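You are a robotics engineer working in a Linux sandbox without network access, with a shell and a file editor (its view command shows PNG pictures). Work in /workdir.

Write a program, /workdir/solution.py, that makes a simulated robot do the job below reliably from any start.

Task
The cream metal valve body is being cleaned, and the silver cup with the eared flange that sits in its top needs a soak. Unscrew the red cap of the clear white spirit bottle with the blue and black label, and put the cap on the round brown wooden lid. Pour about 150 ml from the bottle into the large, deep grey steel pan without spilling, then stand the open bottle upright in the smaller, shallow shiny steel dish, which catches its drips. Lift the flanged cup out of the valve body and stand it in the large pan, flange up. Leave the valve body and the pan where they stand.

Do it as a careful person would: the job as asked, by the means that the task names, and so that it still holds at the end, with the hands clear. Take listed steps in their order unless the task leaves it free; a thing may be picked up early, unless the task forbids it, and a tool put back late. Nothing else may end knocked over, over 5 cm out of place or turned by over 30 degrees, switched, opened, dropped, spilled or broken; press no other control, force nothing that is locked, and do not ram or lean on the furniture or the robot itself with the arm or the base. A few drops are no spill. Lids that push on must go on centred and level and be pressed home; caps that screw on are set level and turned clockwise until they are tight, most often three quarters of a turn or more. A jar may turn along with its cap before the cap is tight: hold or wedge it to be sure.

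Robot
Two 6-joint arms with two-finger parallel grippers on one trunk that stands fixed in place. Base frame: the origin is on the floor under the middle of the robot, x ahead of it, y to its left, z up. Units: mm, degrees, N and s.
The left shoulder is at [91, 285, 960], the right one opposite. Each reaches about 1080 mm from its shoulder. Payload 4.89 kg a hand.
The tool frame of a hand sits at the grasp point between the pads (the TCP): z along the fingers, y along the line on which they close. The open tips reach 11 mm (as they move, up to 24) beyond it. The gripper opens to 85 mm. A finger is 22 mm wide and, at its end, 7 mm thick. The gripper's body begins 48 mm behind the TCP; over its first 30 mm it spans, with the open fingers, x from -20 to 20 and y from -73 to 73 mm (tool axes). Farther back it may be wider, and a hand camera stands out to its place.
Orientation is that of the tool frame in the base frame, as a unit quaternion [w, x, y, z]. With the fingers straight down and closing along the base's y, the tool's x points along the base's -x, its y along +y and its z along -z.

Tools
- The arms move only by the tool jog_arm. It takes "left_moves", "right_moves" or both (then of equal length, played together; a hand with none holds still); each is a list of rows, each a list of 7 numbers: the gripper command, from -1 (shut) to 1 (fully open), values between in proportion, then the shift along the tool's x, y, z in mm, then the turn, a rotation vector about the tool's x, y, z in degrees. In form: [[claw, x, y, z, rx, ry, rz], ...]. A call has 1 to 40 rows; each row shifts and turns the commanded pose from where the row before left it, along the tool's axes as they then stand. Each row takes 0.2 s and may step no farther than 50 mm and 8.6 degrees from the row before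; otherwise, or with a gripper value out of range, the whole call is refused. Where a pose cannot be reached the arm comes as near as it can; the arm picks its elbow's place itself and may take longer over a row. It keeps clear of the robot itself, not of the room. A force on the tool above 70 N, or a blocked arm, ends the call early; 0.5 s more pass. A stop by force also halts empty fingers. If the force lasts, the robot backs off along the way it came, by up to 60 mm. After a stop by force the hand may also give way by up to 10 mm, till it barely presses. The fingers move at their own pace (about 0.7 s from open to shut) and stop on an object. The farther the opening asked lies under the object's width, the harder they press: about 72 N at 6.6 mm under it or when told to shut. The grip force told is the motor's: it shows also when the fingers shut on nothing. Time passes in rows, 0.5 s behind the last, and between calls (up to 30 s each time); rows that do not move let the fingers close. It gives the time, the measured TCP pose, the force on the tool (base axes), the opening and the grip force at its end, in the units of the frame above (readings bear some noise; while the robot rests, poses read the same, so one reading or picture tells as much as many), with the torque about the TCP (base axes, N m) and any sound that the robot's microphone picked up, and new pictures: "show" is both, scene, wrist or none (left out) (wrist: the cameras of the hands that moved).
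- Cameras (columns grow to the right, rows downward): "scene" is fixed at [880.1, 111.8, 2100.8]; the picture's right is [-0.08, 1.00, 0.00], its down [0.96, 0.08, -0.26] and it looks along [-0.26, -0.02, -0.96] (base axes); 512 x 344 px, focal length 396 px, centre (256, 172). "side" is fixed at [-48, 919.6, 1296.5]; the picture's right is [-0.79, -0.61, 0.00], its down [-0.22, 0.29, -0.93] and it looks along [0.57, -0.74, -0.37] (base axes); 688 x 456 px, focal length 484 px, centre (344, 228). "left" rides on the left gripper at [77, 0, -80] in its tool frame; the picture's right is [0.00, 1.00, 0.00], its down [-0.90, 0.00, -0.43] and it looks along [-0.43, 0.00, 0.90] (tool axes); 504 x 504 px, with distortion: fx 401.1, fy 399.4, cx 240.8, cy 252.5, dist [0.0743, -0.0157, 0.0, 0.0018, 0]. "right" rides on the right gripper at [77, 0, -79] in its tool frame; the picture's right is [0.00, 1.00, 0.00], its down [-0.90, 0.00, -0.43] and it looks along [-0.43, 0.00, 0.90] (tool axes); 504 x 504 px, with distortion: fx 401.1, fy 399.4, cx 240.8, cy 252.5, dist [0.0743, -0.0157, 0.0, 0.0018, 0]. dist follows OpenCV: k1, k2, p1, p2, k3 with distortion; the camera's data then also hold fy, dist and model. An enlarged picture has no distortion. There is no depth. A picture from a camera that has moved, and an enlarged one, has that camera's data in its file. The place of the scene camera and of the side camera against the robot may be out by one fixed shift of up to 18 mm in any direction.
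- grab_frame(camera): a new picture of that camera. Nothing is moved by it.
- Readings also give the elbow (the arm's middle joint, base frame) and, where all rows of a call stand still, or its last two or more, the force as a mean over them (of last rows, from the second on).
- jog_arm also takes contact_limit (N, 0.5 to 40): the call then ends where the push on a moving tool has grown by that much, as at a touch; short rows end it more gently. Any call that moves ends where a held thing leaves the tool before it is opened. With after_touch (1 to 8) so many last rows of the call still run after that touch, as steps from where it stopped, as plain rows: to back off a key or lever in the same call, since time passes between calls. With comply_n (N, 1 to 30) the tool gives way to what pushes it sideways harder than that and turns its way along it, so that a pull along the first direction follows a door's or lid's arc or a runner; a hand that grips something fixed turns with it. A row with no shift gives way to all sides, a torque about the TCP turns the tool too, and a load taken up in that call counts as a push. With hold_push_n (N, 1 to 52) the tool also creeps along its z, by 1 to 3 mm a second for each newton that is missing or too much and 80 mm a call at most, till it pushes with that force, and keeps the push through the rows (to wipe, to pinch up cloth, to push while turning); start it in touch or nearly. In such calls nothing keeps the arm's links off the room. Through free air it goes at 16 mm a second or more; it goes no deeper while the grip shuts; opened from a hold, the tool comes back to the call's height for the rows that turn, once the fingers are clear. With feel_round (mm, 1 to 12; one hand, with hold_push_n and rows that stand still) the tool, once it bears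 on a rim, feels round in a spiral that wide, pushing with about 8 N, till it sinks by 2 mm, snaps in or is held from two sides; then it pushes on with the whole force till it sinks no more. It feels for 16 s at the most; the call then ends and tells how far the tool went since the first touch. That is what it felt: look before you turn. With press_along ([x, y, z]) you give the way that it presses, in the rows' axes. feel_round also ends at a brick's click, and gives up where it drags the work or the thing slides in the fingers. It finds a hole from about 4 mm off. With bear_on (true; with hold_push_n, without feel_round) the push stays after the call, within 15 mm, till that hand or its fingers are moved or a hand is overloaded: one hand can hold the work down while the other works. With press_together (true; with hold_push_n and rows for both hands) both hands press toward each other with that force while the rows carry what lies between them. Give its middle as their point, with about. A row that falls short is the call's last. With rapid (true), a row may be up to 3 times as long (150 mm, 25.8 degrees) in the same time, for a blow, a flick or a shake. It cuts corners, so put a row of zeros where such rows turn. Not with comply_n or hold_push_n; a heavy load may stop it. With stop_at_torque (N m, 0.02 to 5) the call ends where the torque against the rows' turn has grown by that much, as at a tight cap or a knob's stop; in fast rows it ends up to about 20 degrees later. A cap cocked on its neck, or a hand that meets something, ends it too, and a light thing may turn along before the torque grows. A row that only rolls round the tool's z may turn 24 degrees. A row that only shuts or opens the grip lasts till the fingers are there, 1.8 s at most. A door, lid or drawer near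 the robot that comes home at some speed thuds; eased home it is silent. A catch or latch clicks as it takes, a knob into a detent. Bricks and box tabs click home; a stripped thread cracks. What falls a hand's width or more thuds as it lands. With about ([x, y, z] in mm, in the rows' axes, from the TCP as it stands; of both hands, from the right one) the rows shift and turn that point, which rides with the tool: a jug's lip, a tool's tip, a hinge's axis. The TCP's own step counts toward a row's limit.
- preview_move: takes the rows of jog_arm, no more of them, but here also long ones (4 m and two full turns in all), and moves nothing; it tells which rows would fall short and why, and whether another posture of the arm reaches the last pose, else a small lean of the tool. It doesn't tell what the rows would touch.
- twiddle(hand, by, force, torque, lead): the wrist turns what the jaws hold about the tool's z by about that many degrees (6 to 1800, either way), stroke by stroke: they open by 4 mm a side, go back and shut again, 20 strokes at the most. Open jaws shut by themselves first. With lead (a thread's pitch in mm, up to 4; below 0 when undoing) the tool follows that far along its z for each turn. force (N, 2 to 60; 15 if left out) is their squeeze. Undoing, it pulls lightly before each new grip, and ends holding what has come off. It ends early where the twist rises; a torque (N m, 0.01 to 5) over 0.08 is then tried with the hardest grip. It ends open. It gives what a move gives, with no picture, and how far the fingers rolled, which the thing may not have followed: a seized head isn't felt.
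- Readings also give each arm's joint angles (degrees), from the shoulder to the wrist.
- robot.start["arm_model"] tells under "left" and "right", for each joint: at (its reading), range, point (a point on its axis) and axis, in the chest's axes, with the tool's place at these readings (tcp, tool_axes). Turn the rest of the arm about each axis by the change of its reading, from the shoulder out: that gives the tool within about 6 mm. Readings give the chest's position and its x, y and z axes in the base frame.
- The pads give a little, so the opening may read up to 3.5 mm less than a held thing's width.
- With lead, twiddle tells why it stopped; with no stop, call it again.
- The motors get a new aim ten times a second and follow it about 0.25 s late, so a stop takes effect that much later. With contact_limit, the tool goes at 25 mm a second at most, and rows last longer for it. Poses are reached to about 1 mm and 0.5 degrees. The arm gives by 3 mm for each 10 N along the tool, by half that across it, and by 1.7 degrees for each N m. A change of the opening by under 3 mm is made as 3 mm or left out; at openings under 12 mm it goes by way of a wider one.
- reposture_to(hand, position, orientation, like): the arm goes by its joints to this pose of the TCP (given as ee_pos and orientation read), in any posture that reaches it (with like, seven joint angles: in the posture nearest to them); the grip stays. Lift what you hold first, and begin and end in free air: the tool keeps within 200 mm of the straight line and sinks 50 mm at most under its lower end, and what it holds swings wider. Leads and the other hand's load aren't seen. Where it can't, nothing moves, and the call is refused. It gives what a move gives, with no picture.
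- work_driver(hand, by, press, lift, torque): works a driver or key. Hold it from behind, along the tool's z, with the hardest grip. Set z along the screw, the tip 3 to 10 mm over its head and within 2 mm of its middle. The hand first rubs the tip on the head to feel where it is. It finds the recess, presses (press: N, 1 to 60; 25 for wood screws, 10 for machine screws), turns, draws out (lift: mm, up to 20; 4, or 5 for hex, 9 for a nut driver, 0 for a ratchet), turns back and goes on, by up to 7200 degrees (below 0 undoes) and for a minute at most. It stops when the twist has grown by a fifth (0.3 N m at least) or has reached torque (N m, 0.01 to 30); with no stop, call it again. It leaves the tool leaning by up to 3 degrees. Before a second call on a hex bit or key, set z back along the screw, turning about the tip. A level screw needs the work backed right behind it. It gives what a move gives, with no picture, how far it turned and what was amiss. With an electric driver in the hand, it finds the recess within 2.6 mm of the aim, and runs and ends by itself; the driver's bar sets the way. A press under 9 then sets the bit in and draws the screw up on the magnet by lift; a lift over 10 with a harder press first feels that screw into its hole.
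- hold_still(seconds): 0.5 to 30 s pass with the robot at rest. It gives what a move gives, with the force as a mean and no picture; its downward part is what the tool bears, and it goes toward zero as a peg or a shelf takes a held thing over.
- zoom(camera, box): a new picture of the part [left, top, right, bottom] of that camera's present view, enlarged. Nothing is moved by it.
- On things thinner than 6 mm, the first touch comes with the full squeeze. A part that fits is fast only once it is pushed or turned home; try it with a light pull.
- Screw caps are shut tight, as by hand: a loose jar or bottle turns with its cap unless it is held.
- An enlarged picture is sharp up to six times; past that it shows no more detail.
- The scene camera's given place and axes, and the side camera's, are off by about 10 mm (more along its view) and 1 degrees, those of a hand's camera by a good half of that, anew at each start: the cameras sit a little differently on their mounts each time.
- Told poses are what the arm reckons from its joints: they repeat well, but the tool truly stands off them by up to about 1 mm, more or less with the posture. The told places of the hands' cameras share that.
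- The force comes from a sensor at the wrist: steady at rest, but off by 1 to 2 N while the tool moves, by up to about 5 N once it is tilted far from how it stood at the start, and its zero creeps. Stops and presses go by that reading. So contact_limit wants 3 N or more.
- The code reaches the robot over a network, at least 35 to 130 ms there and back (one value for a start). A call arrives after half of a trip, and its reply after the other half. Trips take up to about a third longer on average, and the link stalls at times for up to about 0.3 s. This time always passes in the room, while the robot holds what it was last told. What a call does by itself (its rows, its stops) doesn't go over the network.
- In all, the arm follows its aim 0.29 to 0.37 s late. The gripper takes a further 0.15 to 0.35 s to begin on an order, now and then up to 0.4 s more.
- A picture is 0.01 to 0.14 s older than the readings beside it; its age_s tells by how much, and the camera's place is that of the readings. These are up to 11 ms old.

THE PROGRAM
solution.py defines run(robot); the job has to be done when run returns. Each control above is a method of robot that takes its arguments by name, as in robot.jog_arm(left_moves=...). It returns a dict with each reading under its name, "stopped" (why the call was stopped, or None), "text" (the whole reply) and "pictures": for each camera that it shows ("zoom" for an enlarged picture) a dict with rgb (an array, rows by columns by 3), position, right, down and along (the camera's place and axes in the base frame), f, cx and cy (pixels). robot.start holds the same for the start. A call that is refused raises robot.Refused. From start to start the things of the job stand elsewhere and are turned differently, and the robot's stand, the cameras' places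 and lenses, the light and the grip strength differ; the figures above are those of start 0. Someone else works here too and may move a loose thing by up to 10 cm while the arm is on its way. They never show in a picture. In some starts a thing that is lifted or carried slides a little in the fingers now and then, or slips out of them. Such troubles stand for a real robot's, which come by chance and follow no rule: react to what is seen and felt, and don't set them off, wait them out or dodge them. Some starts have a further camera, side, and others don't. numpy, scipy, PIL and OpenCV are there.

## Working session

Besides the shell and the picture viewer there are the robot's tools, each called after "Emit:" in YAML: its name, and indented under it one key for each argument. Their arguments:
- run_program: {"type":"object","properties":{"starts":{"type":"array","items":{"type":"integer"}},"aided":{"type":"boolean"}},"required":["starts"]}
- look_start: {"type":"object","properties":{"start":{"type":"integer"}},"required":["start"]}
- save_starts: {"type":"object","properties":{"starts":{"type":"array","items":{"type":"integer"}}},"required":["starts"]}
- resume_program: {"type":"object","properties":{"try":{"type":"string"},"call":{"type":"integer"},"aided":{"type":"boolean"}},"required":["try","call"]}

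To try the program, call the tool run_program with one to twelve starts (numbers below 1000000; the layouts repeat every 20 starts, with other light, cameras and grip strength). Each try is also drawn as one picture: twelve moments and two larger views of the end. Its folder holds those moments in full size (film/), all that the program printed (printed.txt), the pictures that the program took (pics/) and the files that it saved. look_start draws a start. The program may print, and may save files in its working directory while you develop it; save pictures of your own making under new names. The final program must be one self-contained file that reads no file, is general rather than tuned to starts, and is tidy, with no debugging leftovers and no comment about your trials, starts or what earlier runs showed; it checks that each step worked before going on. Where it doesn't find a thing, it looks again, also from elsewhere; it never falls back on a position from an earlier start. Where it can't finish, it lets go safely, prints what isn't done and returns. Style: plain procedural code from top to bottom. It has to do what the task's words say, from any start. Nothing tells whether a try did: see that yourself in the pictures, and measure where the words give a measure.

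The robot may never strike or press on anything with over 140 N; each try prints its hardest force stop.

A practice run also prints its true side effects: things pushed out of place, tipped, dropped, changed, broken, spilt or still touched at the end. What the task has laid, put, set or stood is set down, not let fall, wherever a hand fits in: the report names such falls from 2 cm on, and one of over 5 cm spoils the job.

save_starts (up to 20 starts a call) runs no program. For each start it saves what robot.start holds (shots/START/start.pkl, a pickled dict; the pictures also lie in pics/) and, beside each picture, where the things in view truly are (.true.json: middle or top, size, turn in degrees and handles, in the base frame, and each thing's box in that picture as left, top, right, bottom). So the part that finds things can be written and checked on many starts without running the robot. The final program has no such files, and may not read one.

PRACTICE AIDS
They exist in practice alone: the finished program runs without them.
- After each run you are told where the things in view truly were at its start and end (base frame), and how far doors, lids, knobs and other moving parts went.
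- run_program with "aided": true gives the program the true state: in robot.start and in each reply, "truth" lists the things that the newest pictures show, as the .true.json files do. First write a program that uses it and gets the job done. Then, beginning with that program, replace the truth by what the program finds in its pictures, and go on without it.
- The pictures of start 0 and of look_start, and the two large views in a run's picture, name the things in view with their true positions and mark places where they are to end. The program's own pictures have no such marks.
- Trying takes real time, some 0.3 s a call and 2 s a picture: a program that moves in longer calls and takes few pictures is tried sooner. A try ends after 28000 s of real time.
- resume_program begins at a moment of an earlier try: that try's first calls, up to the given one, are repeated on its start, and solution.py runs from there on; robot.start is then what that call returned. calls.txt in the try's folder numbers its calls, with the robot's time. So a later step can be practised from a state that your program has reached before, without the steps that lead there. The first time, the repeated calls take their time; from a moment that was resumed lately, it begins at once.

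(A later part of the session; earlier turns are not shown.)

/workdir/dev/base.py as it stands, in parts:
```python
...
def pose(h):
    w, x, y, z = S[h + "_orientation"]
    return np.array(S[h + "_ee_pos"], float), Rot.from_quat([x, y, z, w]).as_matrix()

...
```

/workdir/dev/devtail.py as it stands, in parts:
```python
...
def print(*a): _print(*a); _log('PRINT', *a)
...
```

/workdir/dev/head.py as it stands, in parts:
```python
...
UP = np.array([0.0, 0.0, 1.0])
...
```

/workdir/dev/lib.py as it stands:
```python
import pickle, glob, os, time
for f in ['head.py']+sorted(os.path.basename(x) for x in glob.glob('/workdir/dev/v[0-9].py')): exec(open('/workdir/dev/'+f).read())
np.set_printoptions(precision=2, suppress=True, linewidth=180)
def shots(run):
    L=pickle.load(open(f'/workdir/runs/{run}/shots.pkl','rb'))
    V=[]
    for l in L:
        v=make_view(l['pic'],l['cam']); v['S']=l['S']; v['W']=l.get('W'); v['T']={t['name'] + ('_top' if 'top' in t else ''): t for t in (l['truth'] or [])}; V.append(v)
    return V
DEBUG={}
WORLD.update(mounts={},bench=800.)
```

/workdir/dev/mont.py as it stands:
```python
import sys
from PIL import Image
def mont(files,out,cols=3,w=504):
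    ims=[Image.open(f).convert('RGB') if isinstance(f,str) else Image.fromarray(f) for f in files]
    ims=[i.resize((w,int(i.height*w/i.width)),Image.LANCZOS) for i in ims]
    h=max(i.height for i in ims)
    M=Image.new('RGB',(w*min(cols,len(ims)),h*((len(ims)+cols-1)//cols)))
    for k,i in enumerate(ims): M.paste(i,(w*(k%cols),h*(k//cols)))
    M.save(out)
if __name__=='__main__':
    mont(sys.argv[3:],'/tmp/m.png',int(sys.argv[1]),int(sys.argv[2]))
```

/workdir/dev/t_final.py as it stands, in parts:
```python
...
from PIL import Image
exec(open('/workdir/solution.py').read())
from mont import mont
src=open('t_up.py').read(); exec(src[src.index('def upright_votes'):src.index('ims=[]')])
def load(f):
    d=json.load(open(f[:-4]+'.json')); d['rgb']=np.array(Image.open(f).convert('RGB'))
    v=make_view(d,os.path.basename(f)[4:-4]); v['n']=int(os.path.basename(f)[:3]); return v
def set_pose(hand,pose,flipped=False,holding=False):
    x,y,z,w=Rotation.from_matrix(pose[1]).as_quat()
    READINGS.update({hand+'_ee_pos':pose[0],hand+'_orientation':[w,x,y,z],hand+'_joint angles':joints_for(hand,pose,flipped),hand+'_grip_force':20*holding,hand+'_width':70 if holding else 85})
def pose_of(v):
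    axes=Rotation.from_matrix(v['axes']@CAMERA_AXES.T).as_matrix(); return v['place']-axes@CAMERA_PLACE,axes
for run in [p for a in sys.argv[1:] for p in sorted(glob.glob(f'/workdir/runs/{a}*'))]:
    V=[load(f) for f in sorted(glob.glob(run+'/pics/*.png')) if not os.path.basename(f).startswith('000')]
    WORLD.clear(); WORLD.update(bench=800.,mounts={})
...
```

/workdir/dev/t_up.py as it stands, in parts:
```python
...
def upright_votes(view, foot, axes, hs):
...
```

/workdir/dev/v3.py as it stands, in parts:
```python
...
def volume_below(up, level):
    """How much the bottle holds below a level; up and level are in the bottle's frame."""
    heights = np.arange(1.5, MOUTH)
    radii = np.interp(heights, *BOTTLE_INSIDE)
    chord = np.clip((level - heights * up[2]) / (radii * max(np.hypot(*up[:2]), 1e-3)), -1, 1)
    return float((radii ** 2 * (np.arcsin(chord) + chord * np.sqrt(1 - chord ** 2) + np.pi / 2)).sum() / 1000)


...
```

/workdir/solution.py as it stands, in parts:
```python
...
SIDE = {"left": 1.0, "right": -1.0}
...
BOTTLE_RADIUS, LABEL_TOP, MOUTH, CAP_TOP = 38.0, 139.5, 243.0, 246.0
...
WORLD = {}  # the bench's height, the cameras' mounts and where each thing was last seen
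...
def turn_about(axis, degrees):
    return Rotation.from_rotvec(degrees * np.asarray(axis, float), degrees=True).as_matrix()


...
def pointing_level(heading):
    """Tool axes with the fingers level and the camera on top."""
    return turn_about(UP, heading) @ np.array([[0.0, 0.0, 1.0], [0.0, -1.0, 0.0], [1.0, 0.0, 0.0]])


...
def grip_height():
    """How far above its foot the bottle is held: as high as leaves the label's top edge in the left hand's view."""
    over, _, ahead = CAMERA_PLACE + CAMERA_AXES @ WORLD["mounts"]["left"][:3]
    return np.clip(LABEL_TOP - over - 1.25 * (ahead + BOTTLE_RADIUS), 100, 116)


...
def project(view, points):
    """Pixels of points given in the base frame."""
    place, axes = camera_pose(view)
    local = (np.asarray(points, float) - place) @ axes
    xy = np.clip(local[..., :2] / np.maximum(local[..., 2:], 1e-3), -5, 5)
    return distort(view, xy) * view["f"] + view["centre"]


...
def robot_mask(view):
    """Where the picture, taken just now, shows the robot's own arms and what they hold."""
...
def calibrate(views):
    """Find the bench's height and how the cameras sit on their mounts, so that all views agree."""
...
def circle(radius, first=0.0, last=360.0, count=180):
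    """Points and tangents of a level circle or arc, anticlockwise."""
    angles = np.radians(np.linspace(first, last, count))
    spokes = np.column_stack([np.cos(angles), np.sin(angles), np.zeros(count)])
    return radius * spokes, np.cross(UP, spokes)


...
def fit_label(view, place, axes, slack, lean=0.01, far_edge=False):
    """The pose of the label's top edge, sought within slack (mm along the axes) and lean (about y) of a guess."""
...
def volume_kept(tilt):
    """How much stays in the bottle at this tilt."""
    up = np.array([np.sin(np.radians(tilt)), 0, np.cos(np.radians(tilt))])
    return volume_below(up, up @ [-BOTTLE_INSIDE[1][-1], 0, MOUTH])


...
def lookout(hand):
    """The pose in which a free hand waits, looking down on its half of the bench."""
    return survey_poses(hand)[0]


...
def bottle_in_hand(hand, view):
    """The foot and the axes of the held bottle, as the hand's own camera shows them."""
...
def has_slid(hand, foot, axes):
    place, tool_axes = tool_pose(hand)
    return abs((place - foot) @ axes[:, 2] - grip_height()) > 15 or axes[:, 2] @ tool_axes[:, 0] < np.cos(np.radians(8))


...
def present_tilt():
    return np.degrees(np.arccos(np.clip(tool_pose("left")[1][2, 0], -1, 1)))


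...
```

View /tmp/m1008.png

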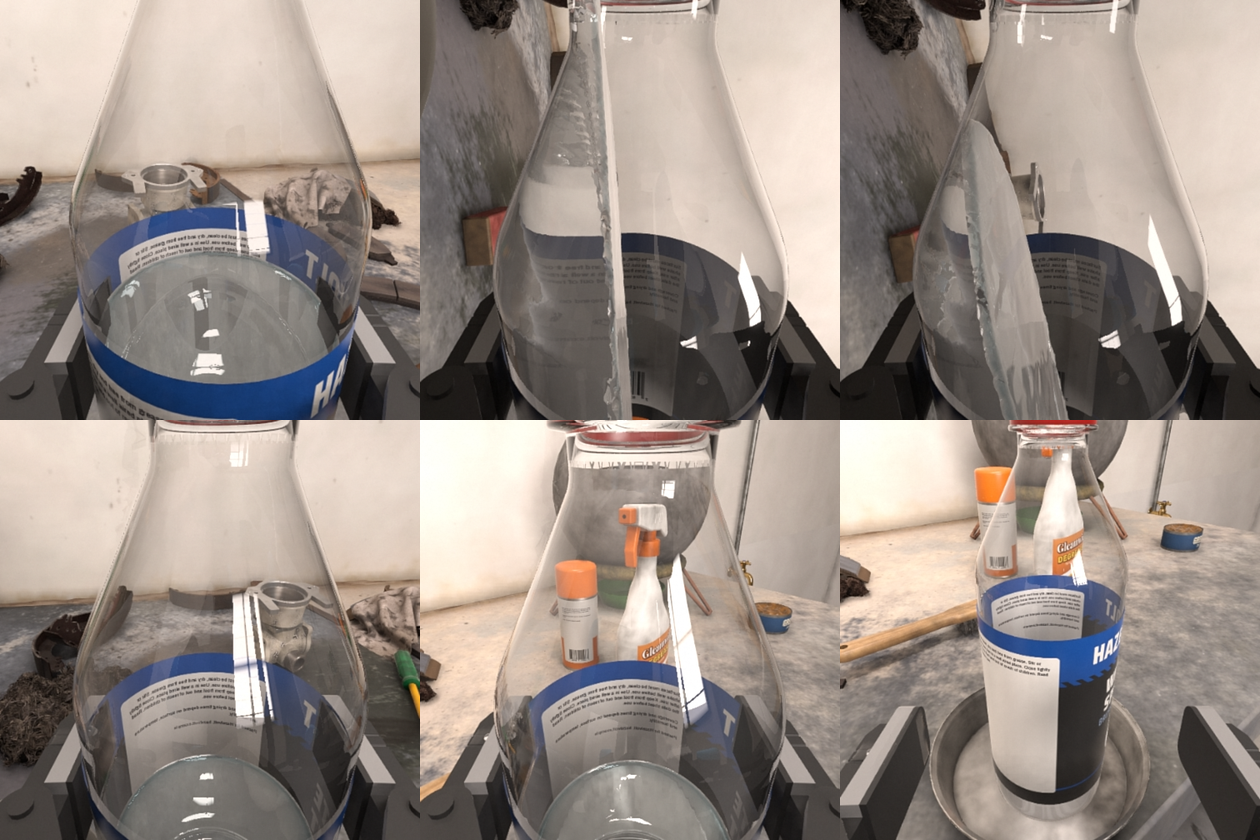

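View /tmp/ends.png

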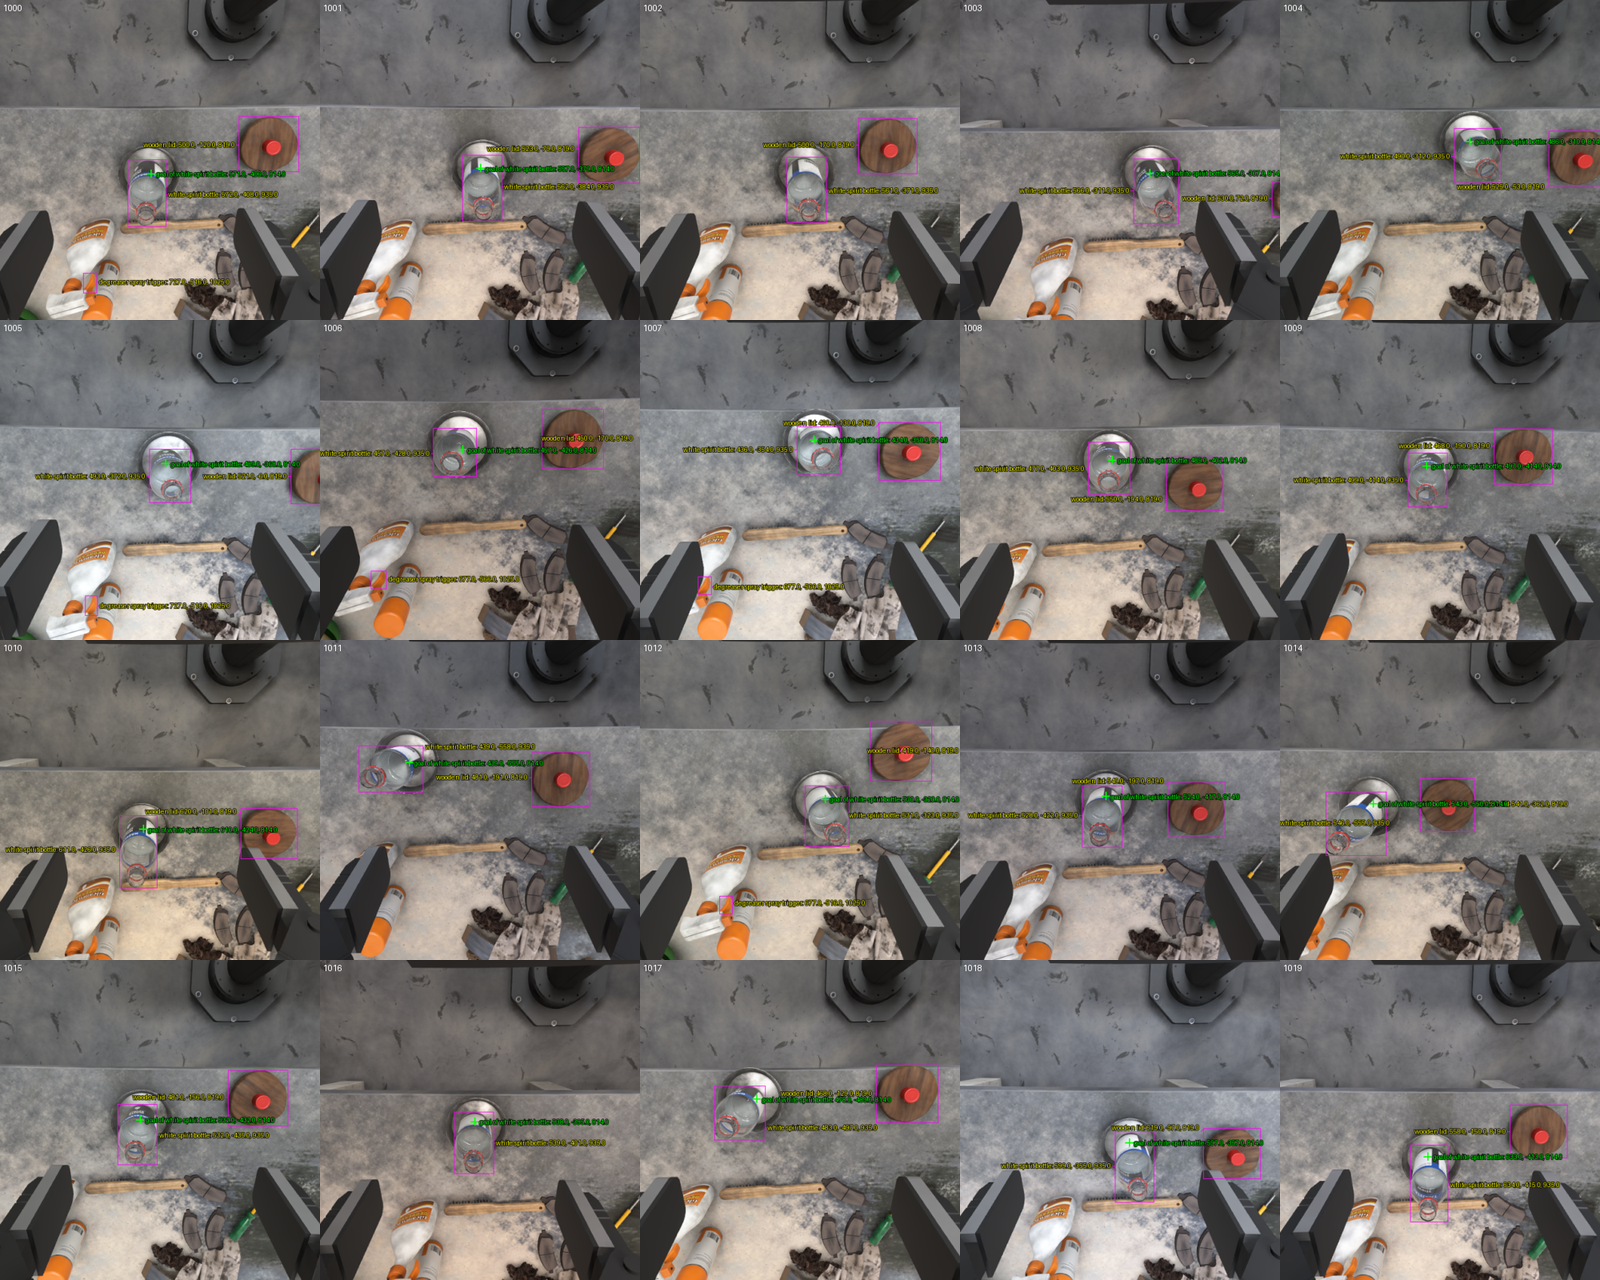

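```bash
cd /workdir/dev && cat > offline.py <<'E'
import sys, glob, os, json, pickle
from PIL import Image
exec(open(os.environ.get('SOL','/workdir/solution.py')).read())
from mont import mont
np.set_printoptions(precision=1, suppress=True, linewidth=180)
src=open('/workdir/dev/t_up.py').read(); exec(src[src.index('def upright_votes'):src.index('ims=[]')])
src=open('/workdir/dev/t_final.py').read(); exec(src[src.index('def load'):src.index('for run in [p')])
def open_run(run):
    run='/workdir/runs/'+os.path.basename(run)
    V=[load(f) for f in sorted(glob.glob(run+'/pics/*.png')) if not os.path.basename(f).startswith('000')]
    WORLD.clear(); WORLD.update(bench=800.,mounts={})
    c='/tmp/cal_'+os.path.basename(run)+'.pkl'
    if os.path.exists(c): WORLD.update(pickle.load(open(c,'rb')))
    else:
        for v in V[:9]:
            for h in SIDE: set_pose(h,pose_of(v) if v['camera']==h else lookout(h))
            v['robot']=robot_mask(v)
        calibrate(V[:9]); pickle.dump(dict(WORLD),open(c,'wb'))
    return {v['n']:v for v in V}
def draw(v,label,axes):
    im=v['rgb'].copy()
    for q in project(v,label+circle(BOTTLE_RADIUS,count=120)[0]@axes.T):
        if abs(q).max()<2000: cv2.circle(im,tuple(q.round().astype(int).tolist()),2,(255,0,0),-1)
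    return im
E
python3 - <<'E'
exec(open('/workdir/dev/offline.py').read())
V=open_run('021_start1008'); print(grip_height(),WORLD['mounts']['left']); ims=[]
for n in (91,97,100,105,116,119,123,131):
    v=V[n]; pose=pose_of(v); set_pose('left',pose,True,True)
    ax=pose[1]@pointing_level(0).T
    sh=[]
    for lean in (0,-8,8,-16,16):
        le=ax@turn_about([0,1,0],lean); f=fit_label(v,pose[0]+(LABEL_TOP-grip_height()-15)*le[:,2],le,(12,0,25),4,far_edge=True); sh.append('%.2f'%f[2])
    foot,axes=bottle_in_hand('left',v)
    print(n,sh,'slide %.1f'%((pose[0]-foot)@axes[:,2]-grip_height()),'lean %.1f'%np.degrees(np.arcsin(axes[:,2]@pose[1][:,2])),(foot+LABEL_TOP*axes[:,2]-pose[0])@ax,has_slid('left',foot,axes),'tilt %.1f'%present_tilt(),volume_kept(present_tilt()))
    ims.append(draw(v,foot+LABEL_TOP*axes[:,2],axes))
mont(ims,'/tmp/m.png',4,380)
ims=[]
for r in ('021_start1003','021_start1005','022_start1016'):
    ims.append(sorted(glob.glob(f'/workdir/runs/{r}/pics/*_scene.png'))[-1])
mont(ims,'/tmp/m2.png',3,512)
E
```

```text
115.44768665916637 [-4.   0.2 -0.3  0.7 -0.2  0.3]
91 ['0.78', '0.78', '0.50', '0.78', '0.50'] slide 3.1 lean -1.7 [ 2.1  0.2 21.1] False tilt 0.3 793.9338619978719
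97 ['0.19', '0.46', '0.16', '0.19', '0.18'] slide 14.4 lean -4.2 [-1.3  0.2  9.6] False tilt 54.0 787.3014826156481
100 ['0.10', '0.20', '0.11', '0.15', '0.10'] slide 25.0 lean 0.0 [-0.   0.  -0.9] True tilt 60.0 782.3409835442283
105 ['0.00', '0.16', '0.13', '0.15', '0.12'] slide 25.0 lean -0.0 [ 0.   0.  -0.9] True tilt 87.1 332.1629134905415
116 ['0.03', '0.17', '0.03', '0.05', '0.04'] slide 25.0 lean -0.0 [ 0.  -0.  -0.9] True tilt 87.1 331.1885322688088
119 ['0.06', '0.06', '0.06', '0.08', '0.07'] slide 25.0 lean -0.0 [-0.   0.  -0.9] True tilt 80.1 571.8759752596236
123 ['0.27', '0.73', '0.30', '0.73', '0.35'] slide 14.5 lean -4.6 [-1.2  0.2  9.5] False tilt 0.1 793.9338619978719
131 ['0.34', '0.51', '0.49', '0.31', '0.38'] slide 18.7 lean -5.7 [-1.6  0.3  5.3] True tilt 0.5 793.9338619978719
```

View /tmp/m.png

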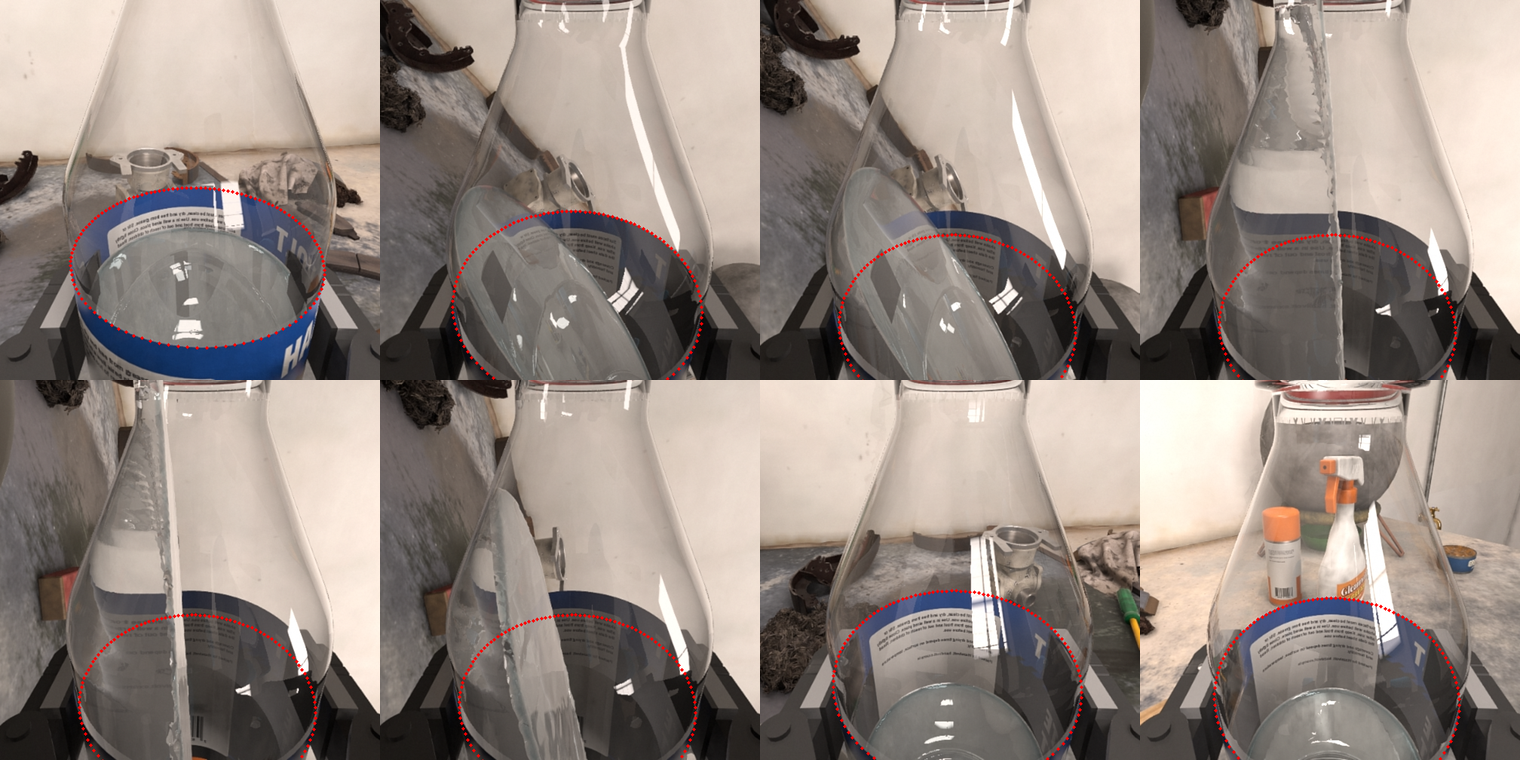

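View /tmp/m2.png

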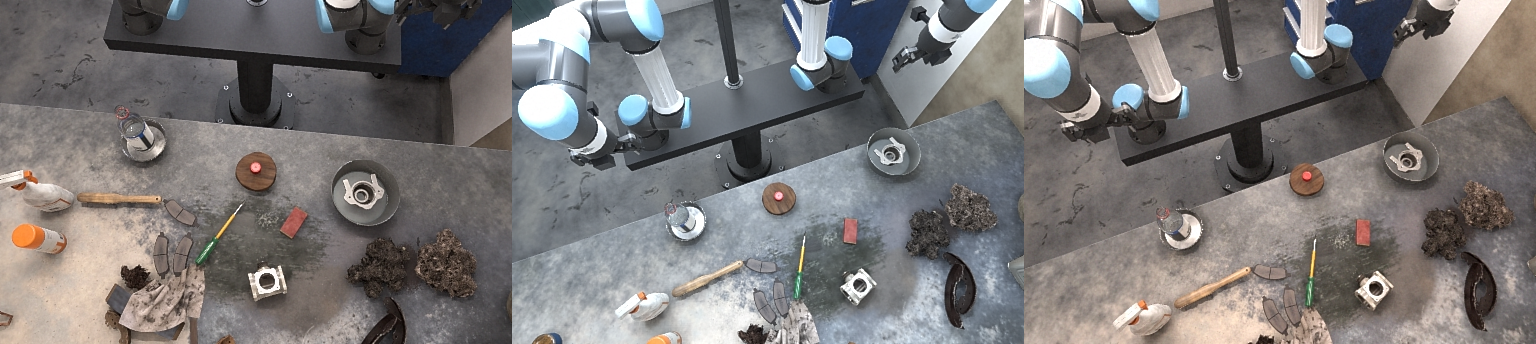

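```bash
cd /workdir/dev && cat > t_amount.py <<'E'
"""Amount poured (upright level before and after) and slides, from the saved pictures of runs."""
exec(open('/workdir/dev/offline.py').read())
for run in [p for a in sys.argv[1:] for p in sorted(glob.glob(f'/workdir/runs/{a}*'))]:
    V=open_run(run); after=False; res={False:[],True:[]}; slides=[]
    for n,v in list(V.items())[9:]:
        h=v['camera']
        if h=='scene': continue
        pose=pose_of(v)
        if abs(pose[1][2,2])>0.05: continue
        if pose[1][2,0]<0.3: after=True
        if pose[1][2,0]<0.98 or pose[0][2]<WORLD['bench']+190: continue
        set_pose(h,pose,True,True)
        foot,axes=bottle_in_hand(h,v); slide=(pose[0]-foot)[2]-grip_height(); slides.append('%+.0f'%slide)
        if abs(slide-25)<0.1: continue
        hs=np.arange(60,175,0.25); vo,P=upright_votes(v,foot,axes,hs); vo[abs(hs-LABEL_TOP)<2.6]=0
        vols=np.array([volume_below(UP,x) for x in hs])
        if after: vo[vols>res[False][-1][0]-30]=0; vo[hs>130]=0
        k=vo.argmax(); res[after].append((vols[k],vo[k],vo[abs(hs-hs[k])>3].max()))
    f=lambda r:' '.join('%.0f(%.0f/%.0f)'%x for x in r[:3])
    print(os.path.basename(run),f(res[False]),'->',f(res[True]),'= %.0f'%(np.median([x[0] for x in res[False]])-np.median([x[0] for x in res[True]] or [np.nan])),'slide',*slides,flush=True)
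E
python3 t_amount.py 021_start1008
```

```text
021_start1008 499(191/115) -> 346(200/84) 355(245/123) = 148 slide +3 +14 +18
```

Emit:
run_program:
  starts: [731240,58321,904462,216783,449104,67825,388146,995467,120788,543109,870430,302751]

```text
start 731240: the program ran to its end; ended at 300 s after 168 calls; force stops 0; side effects: none; picture: runs/023_start731240/film.png
truly, at the start (base frame, mm): white spirit bottle middle [517.0, 187.0, 921.0], turned -17.0 degrees; wooden lid middle [500.0, -120.0, 819.0], turned -90.0 degrees; wash pan middle [548.0, 577.0, 838.0], turned 79.0 degrees; parts dish top [571.0, -406.0, 814.0], turned 163.0 degrees; flanged cup middle [911.0, 135.0, 905.0], turned -82.0 degrees; wash pan top [548.0, 577.0, 804.0], turned 79.0 degrees; lid middle [517.0, 187.0, 1035.0], turned -17.0 degrees; flake of brake lining middle [748.0, 595.0, 801.0], turned -82.0 degrees; plaster chip middle [776.0, 549.0, 802.0], turned -60.0 degrees; oily cotton waste middle [839.0, 473.0, 819.0]
truly, at the end (base frame, mm): white spirit bottle middle [570.0, -410.0, 935.0], turned -44.0 degrees; wooden lid middle [500.0, -120.0, 819.0], turned -90.0 degrees; wash pan middle [548.0, 577.0, 838.0], turned 79.0 degrees; parts dish top [571.0, -406.0, 814.0], turned 163.0 degrees; flanged cup middle [551.0, 573.0, 832.0], turned -71.0 degrees; wash pan top [548.0, 577.0, 804.0], turned 79.0 degrees; degreaser spray trigger middle [727.0, -516.0, 1025.0], turned to -0.0 degrees (shut 0.0, open 20.0)
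truly, parts that move: degreaser spray trigger turns from 0 (shut) to 20 (open) degrees: -0 at the start, -0 to -0 on the way, -0 at the end
Poured about 150 ml.
The job is done.

start 58321: the program ran to its end; ended at 295 s after 170 calls; force stops 0; side effects: none; picture: runs/023_start58321/film.png
truly, at the start (base frame, mm): white spirit bottle middle [465.0, 79.0, 921.0], turned 134.0 degrees; wooden lid middle [523.0, -79.0, 819.0], turned 31.0 degrees; wash pan middle [638.0, 343.0, 838.0], turned 96.0 degrees; parts dish top [557.0, -379.0, 814.0], turned -4.0 degrees; flanged cup middle [911.0, 85.0, 905.0], turned -82.0 degrees; wash pan top [638.0, 343.0, 804.0], turned 96.0 degrees; lid middle [465.0, 79.0, 1035.0], turned 134.0 degrees; steel parts dish middle [557.0, -379.0, 821.0], turned -4.0 degrees; brake pad middle [738.0, -205.0, 806.0], turned -120.0 degrees
truly, at the end (base frame, mm): white spirit bottle middle [559.0, -381.0, 935.0], turned 115.0 degrees; wooden lid middle [523.0, -79.0, 819.0], turned 31.0 degrees; wash pan middle [638.0, 343.0, 838.0], turned 95.0 degrees; parts dish top [557.0, -379.0, 814.0], turned -4.0 degrees; flanged cup middle [641.0, 335.0, 832.0], turned -72.0 degrees; wash pan top [638.0, 343.0, 804.0], turned 95.0 degrees
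truly, parts that move: degreaser spray trigger turns from 0 (shut) to 20 (open) degrees: -0 at the start, -0 to -0 on the way, -0 at the end
Poured about 146 ml.
The job is done.

start 904462: the program ran to its end; ended at 292 s after 156 calls; force stops 0; side effects: none; picture: runs/023_start904462/film.png
truly, at the start (base frame, mm): white spirit bottle middle [497.0, -4.0, 921.0], turned 132.0 degrees; wooden lid middle [500.0, -170.0, 819.0], turned -90.0 degrees; wash pan middle [568.0, 361.0, 838.0], turned -81.0 degrees; parts dish top [561.0, -369.0, 814.0], turned -22.0 degrees; flanged cup middle [911.0, 85.0, 905.0], turned -82.0 degrees; wash pan top [568.0, 361.0, 804.0], turned -81.0 degrees; lid middle [497.0, -4.0, 1035.0], turned 132.0 degrees
truly, at the end (base frame, mm): white spirit bottle middle [563.0, -367.0, 935.0], turned 122.0 degrees; wooden lid middle [500.0, -170.0, 819.0], turned -90.0 degrees; wash pan middle [568.0, 361.0, 838.0], turned -81.0 degrees; parts dish top [561.0, -369.0, 814.0], turned -22.0 degrees; flanged cup middle [571.0, 353.0, 832.0], turned -72.0 degrees; wash pan top [568.0, 361.0, 804.0], turned -81.0 degrees
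truly, parts that move: degreaser spray trigger turns from 0 (shut) to 20 (open) degrees: -0 at the start, -0 to -0 on the way, -0 at the end
Poured about 146 ml.
The job is done.

start 216783: the program ran to its end; ended at 303 s after 167 calls; force stops 0; side effects: none; picture: runs/023_start216783/film.png
truly, at the start (base frame, mm): white spirit bottle middle [662.0, 234.0, 921.0], turned 7.0 degrees; wooden lid middle [630.0, 72.0, 819.0], turned -3.0 degrees; wash pan middle [675.0, 411.0, 838.0], turned -174.0 degrees; parts dish top [565.0, -307.0, 814.0], turned 163.0 degrees; flanged cup middle [961.0, 135.0, 905.0], turned -82.0 degrees; wash pan top [675.0, 411.0, 804.0], turned -174.0 degrees; lid middle [662.0, 234.0, 1035.0], turned 7.0 degrees
truly, at the end (base frame, mm): white spirit bottle middle [564.0, -309.0, 935.0], turned -38.0 degrees; wooden lid middle [630.0, 72.0, 819.0], turned -3.0 degrees; wash pan middle [675.0, 411.0, 838.0], turned -174.0 degrees; parts dish top [565.0, -307.0, 814.0], turned 163.0 degrees; flanged cup middle [678.0, 403.0, 832.0], turned -73.0 degrees; wash pan top [675.0, 411.0, 804.0], turned -174.0 degrees
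truly, parts that move: degreaser spray trigger turns from 0 (shut) to 20 (open) degrees: -0 at the start, -0 to -0 on the way, -0 at the end
Poured about 149 ml.
The job is done.

start 449104: the program ran to its end; ended at 295 s after 164 calls; force stops 0; side effects: none; picture: runs/023_start449104/film.png
truly, at the start (base frame, mm): white spirit bottle middle [569.0, 100.0, 921.0], turned 49.0 degrees; wooden lid middle [525.0, -53.0, 819.0], turned 81.0 degrees; wash pan middle [490.0, 378.0, 838.0], turned -2.0 degrees; parts dish top [486.0, -310.0, 814.0], turned -8.0 degrees; flanged cup middle [911.0, 85.0, 905.0], turned -82.0 degrees; wash pan top [490.0, 378.0, 804.0], turned -2.0 degrees; lid middle [569.0, 100.0, 1035.0], turned 49.0 degrees
truly, at the end (base frame, mm): white spirit bottle middle [486.0, -313.0, 935.0], turned 23.0 degrees; wooden lid middle [525.0, -53.0, 819.0], turned 81.0 degrees; wash pan middle [490.0, 378.0, 838.0], turned -2.0 degrees; parts dish top [486.0, -310.0, 814.0], turned -8.0 degrees; flanged cup middle [493.0, 367.0, 832.0], turned -71.0 degrees; wash pan top [490.0, 378.0, 804.0], turned -2.0 degrees
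truly, parts that move: degreaser spray trigger turns from 0 (shut) to 20 (open) degrees: -0 at the start, -0 to -0 on the way, -0 at the end
Poured about 149 ml.
The job is done.

start 67825: the program ran to its end; ended at 303 s after 165 calls; force stops 0; side effects: none; picture: runs/023_start67825/film.png
truly, at the start (base frame, mm): white spirit bottle middle [581.0, 241.0, 921.0], turned -50.0 degrees; wooden lid middle [521.0, -6.0, 819.0], turned -82.0 degrees; wash pan middle [506.0, 487.0, 838.0], turned 17.0 degrees; parts dish top [489.0, -368.0, 814.0], turned -158.0 degrees; flanged cup middle [911.0, 135.0, 905.0], turned -82.0 degrees; wash pan top [506.0, 487.0, 804.0], turned 17.0 degrees; lid middle [581.0, 241.0, 1035.0], turned -50.0 degrees
truly, at the end (base frame, mm): white spirit bottle middle [492.0, -372.0, 935.0], turned -94.0 degrees; wooden lid middle [521.0, -6.0, 819.0], turned -82.0 degrees; wash pan middle [506.0, 487.0, 838.0], turned 17.0 degrees; parts dish top [489.0, -368.0, 814.0], turned -158.0 degrees; flanged cup middle [511.0, 479.0, 832.0], turned -72.0 degrees; wash pan top [506.0, 487.0, 804.0], turned 17.0 degrees; degreaser spray trigger middle [727.0, -516.0, 1025.0], turned to -0.0 degrees (shut 0.0, open 20.0)
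truly, parts that move: degreaser spray trigger turns from 0 (shut) to 20 (open) degrees: -0 at the start, -0 to -0 on the way, -0 at the end
Poured about 149 ml.
The job is done.

start 388146: the program ran to its end; ended at 292 s after 160 calls; force stops 0; side effects: none; picture: runs/023_start388146/film.png
truly, at the start (base frame, mm): white spirit bottle middle [529.0, 6.0, 921.0], turned 12.0 degrees; wooden lid middle [450.0, -170.0, 819.0], turned -90.0 degrees; wash pan middle [477.0, 239.0, 838.0], turned 106.0 degrees; parts dish top [457.0, -426.0, 814.0], turned -24.0 degrees; flanged cup middle [861.0, 85.0, 905.0], turned -82.0 degrees; wash pan top [477.0, 239.0, 804.0], turned 106.0 degrees; lid middle [529.0, 6.0, 1035.0], turned 12.0 degrees; sanding block middle [682.0, 155.0, 813.0], turned -28.0 degrees
truly, at the end (base frame, mm): white spirit bottle middle [460.0, -426.0, 935.0], turned -18.0 degrees; wooden lid middle [450.0, -170.0, 819.0], turned -90.0 degrees; wash pan middle [477.0, 239.0, 838.0], turned 105.0 degrees; parts dish top [457.0, -426.0, 814.0], turned -24.0 degrees; flanged cup middle [481.0, 229.0, 832.0], turned -72.0 degrees; wash pan top [477.0, 239.0, 804.0], turned 105.0 degrees; degreaser spray trigger middle [677.0, -566.0, 1025.0], turned to -0.0 degrees (shut 0.0, open 20.0)
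truly, parts that move: degreaser spray trigger turns from 0 (shut) to 20 (open) degrees: -0 at the start, -0 to -0 on the way, -0 at the end
Poured about 150 ml.
The job is done.

start 995467: the program ran to its end; ended at 296 s after 160 calls; force stops 0; side effects: none; picture: runs/023_start995467/film.png
truly, at the start (base frame, mm): white spirit bottle middle [455.0, 117.0, 921.0], turned 79.0 degrees; wooden lid middle [460.0, -130.0, 819.0], turned 166.0 degrees; wash pan middle [535.0, 369.0, 838.0], turned -13.0 degrees; parts dish top [434.0, -350.0, 814.0], turned -71.0 degrees; flanged cup middle [861.0, 85.0, 905.0], turned -82.0 degrees; wash pan top [535.0, 369.0, 804.0], turned -13.0 degrees; lid middle [455.0, 117.0, 1035.0], turned 79.0 degrees; steel parts dish middle [434.0, -350.0, 821.0], turned -71.0 degrees
truly, at the end (base frame, mm): white spirit bottle middle [437.0, -352.0, 935.0], turned 41.0 degrees; wooden lid middle [460.0, -130.0, 819.0], turned 166.0 degrees; wash pan middle [535.0, 369.0, 838.0], turned -13.0 degrees; parts dish top [434.0, -350.0, 814.0], turned -71.0 degrees; flanged cup middle [537.0, 358.0, 832.0], turned -72.0 degrees; wash pan top [535.0, 369.0, 804.0], turned -13.0 degrees; degreaser spray trigger middle [677.0, -566.0, 1025.0], turned to -0.0 degrees (shut 0.0, open 20.0)
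truly, parts that move: degreaser spray trigger turns from 0 (shut) to 20 (open) degrees: -0 at the start, -0 to -0 on the way, -0 at the end
Poured about 148 ml.
The job is done.

start 120788: the program ran to its end; ended at 291 s after 158 calls; force stops 0; side effects: none; picture: runs/023_start120788/film.png
truly, at the start (base frame, mm): white spirit bottle middle [496.0, 44.0, 921.0], turned -36.0 degrees; wooden lid middle [550.0, -194.0, 819.0], turned 8.0 degrees; wash pan middle [541.0, 375.0, 838.0], turned -90.0 degrees; parts dish top [485.0, -402.0, 814.0], turned -87.0 degrees; flanged cup middle [911.0, 35.0, 905.0], turned -82.0 degrees; wash pan top [541.0, 375.0, 804.0], turned -90.0 degrees; lid middle [496.0, 44.0, 1035.0], turned -36.0 degrees
truly, at the end (base frame, mm): white spirit bottle middle [485.0, -403.0, 935.0], turned -65.0 degrees; wooden lid middle [550.0, -194.0, 819.0], turned 8.0 degrees; wash pan middle [541.0, 375.0, 838.0], turned -90.0 degrees; parts dish top [485.0, -402.0, 814.0], turned -87.0 degrees; flanged cup middle [544.0, 363.0, 832.0], turned -73.0 degrees; wash pan top [541.0, 375.0, 804.0], turned -90.0 degrees
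truly, parts that move: degreaser spray trigger turns from 0 (shut) to 20 (open) degrees: -0 at the start, -0 to -0 on the way, -0 at the end
Poured about 146 ml.
The job is done.

start 543109: the program ran to its end; ended at 389 s after 218 calls; force stops 0; side effects: none; picture: runs/023_start543109/film.png
truly, at the start (base frame, mm): white spirit bottle middle [533.0, 27.0, 921.0], turned -47.0 degrees; wooden lid middle [468.0, -190.0, 819.0], turned 83.0 degrees; wash pan middle [540.0, 450.0, 838.0], turned -172.0 degrees; parts dish top [497.0, -414.0, 814.0], turned 48.0 degrees; flanged cup middle [911.0, 35.0, 905.0], turned -82.0 degrees; wash pan top [540.0, 450.0, 804.0], turned -172.0 degrees; lid middle [533.0, 27.0, 1035.0], turned -47.0 degrees
truly, at the end (base frame, mm): white spirit bottle middle [498.0, -413.0, 935.0], turned -83.0 degrees; wooden lid middle [468.0, -190.0, 819.0], turned 83.0 degrees; wash pan middle [540.0, 450.0, 838.0], turned -172.0 degrees; parts dish top [497.0, -414.0, 814.0], turned 48.0 degrees; flanged cup middle [543.0, 447.0, 832.0], turned -68.0 degrees; wash pan top [540.0, 450.0, 804.0], turned -172.0 degrees
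truly, parts that move: degreaser spray trigger turns from 0 (shut) to 20 (open) degrees: -0 at the start, -0 to -0 on the way, -0 at the end
Poured about 150 ml.
The job is done.

start 870430: the program ran to its end; ended at 286 s after 164 calls; force stops 0; side effects: none; picture: runs/023_start870430/film.png
truly, at the start (base frame, mm): white spirit bottle middle [596.0, 169.0, 921.0], turned -1.0 degrees; wooden lid middle [620.0, -101.0, 819.0], turned -180.0 degrees; wash pan middle [542.0, 442.0, 838.0], turned -87.0 degrees; parts dish top [610.0, -424.0, 814.0], turned 115.0 degrees; flanged cup middle [961.0, 135.0, 905.0], turned -82.0 degrees; wash pan top [542.0, 442.0, 804.0], turned -87.0 degrees; lid middle [596.0, 169.0, 1035.0], turned -1.0 degrees
truly, at the end (base frame, mm): white spirit bottle middle [612.0, -425.0, 935.0], turned -47.0 degrees; wooden lid middle [620.0, -101.0, 819.0], turned -180.0 degrees; wash pan middle [542.0, 442.0, 838.0], turned -87.0 degrees; parts dish top [610.0, -424.0, 814.0], turned 115.0 degrees; flanged cup middle [543.0, 432.0, 832.0], turned -72.0 degrees; wash pan top [542.0, 442.0, 804.0], turned -87.0 degrees
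truly, parts that move: degreaser spray trigger turns from 0 (shut) to 20 (open) degrees: -0 at the start, -0 to -0 on the way, -0 at the end
Poured about 151 ml.
The job is done.

start 302751: the program ran to its end; ended at 293 s after 158 calls; force stops 0; side effects: none; picture: runs/023_start302751/film.png
truly, at the start (base frame, mm): white spirit bottle middle [554.0, 92.0, 921.0], turned -165.0 degrees; wooden lid middle [481.0, -191.0, 819.0], turned 90.0 degrees; wash pan middle [506.0, 387.0, 838.0], turned -101.0 degrees; parts dish top [439.0, -555.0, 814.0], turned 178.0 degrees; flanged cup middle [861.0, 35.0, 905.0], turned -82.0 degrees; wash pan top [506.0, 387.0, 804.0], turned -101.0 degrees; lid middle [554.0, 92.0, 1035.0], turned -165.0 degrees
truly, at the end (base frame, mm): white spirit bottle middle [441.0, -555.0, 935.0], turned 129.0 degrees; wooden lid middle [481.0, -191.0, 819.0], turned 90.0 degrees; wash pan middle [506.0, 387.0, 838.0], turned -101.0 degrees; parts dish top [439.0, -555.0, 814.0], turned 178.0 degrees; flanged cup middle [511.0, 377.0, 832.0], turned -73.0 degrees; wash pan top [506.0, 387.0, 804.0], turned -101.0 degrees
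truly, parts that move: degreaser spray trigger turns from 0 (shut) to 20 (open) degrees: -0 at the start, -0 to -0 on the way, -0 at the end
Poured about 149 ml.
The job is done.
```

```bash
cd /workdir/dev && python3 t_amount.py 023 && python3 - <<'E'
import glob,numpy as np
from mont import mont
from PIL import Image, ImageDraw
ims=[]
for run in sorted(glob.glob('/workdir/runs/023_*')):
    im=Image.open(sorted(glob.glob(run+'/pics/*_scene.png'))[-1]).convert('RGB'); ImageDraw.Draw(im).text((4,4),run.split('start')[1],fill=(255,255,0)); ims.append(np.array(im))
mont(ims,'/tmp/ends.png',4,420)
E
```

```text
023_start120788 490(275/185) -> 355(192/81) 355(135/76) = 135 slide +1 +1 +1
023_start216783 520(248/160) 520(190/131) 526(213/128) -> 368(185/111) 368(161/132) = 153 slide +3 +3 +3 +3 +3 +3
023_start302751 638(560/58) -> 501(259/105) 503(233/103) = 136 slide +2 +3 +3
023_start388146 566(201/156) -> 406(147/85) 406(157/104) = 161 slide +4 +4 +4
023_start449104 659(480/51) -> 494(216/100) 497(201/93) = 164 slide +4 +4 +4
023_start543109 609(504/113) -> 452(230/132) 452(199/150) = 157 slide +25 +25 +25 +25 +3 +2 +3
023_start58321 533(139/101) -> 389(175/116) 384(169/84) = 146 slide +1 +1 +1
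023_start67825 643(471/54) 640(464/50) 638(469/59) -> 475(232/178) 482(227/167) = 163 slide +0 -1 -1 +1 +1 +1
023_start731240 634(634/85) -> 484(319/182) 484(304/173) = 150 slide +3 +3 +3
023_start870430 537(186/154) -> 384(171/125) 382(147/114) = 153 slide +4 +4 +4
023_start904462 716(94/62) -> 452(256/187) 454(248/166) = 263 slide +3 +3 +3
023_start995467 469(278/90) -> 319(169/51) 321(182/59) = 149 slide +2 +2 +3
```

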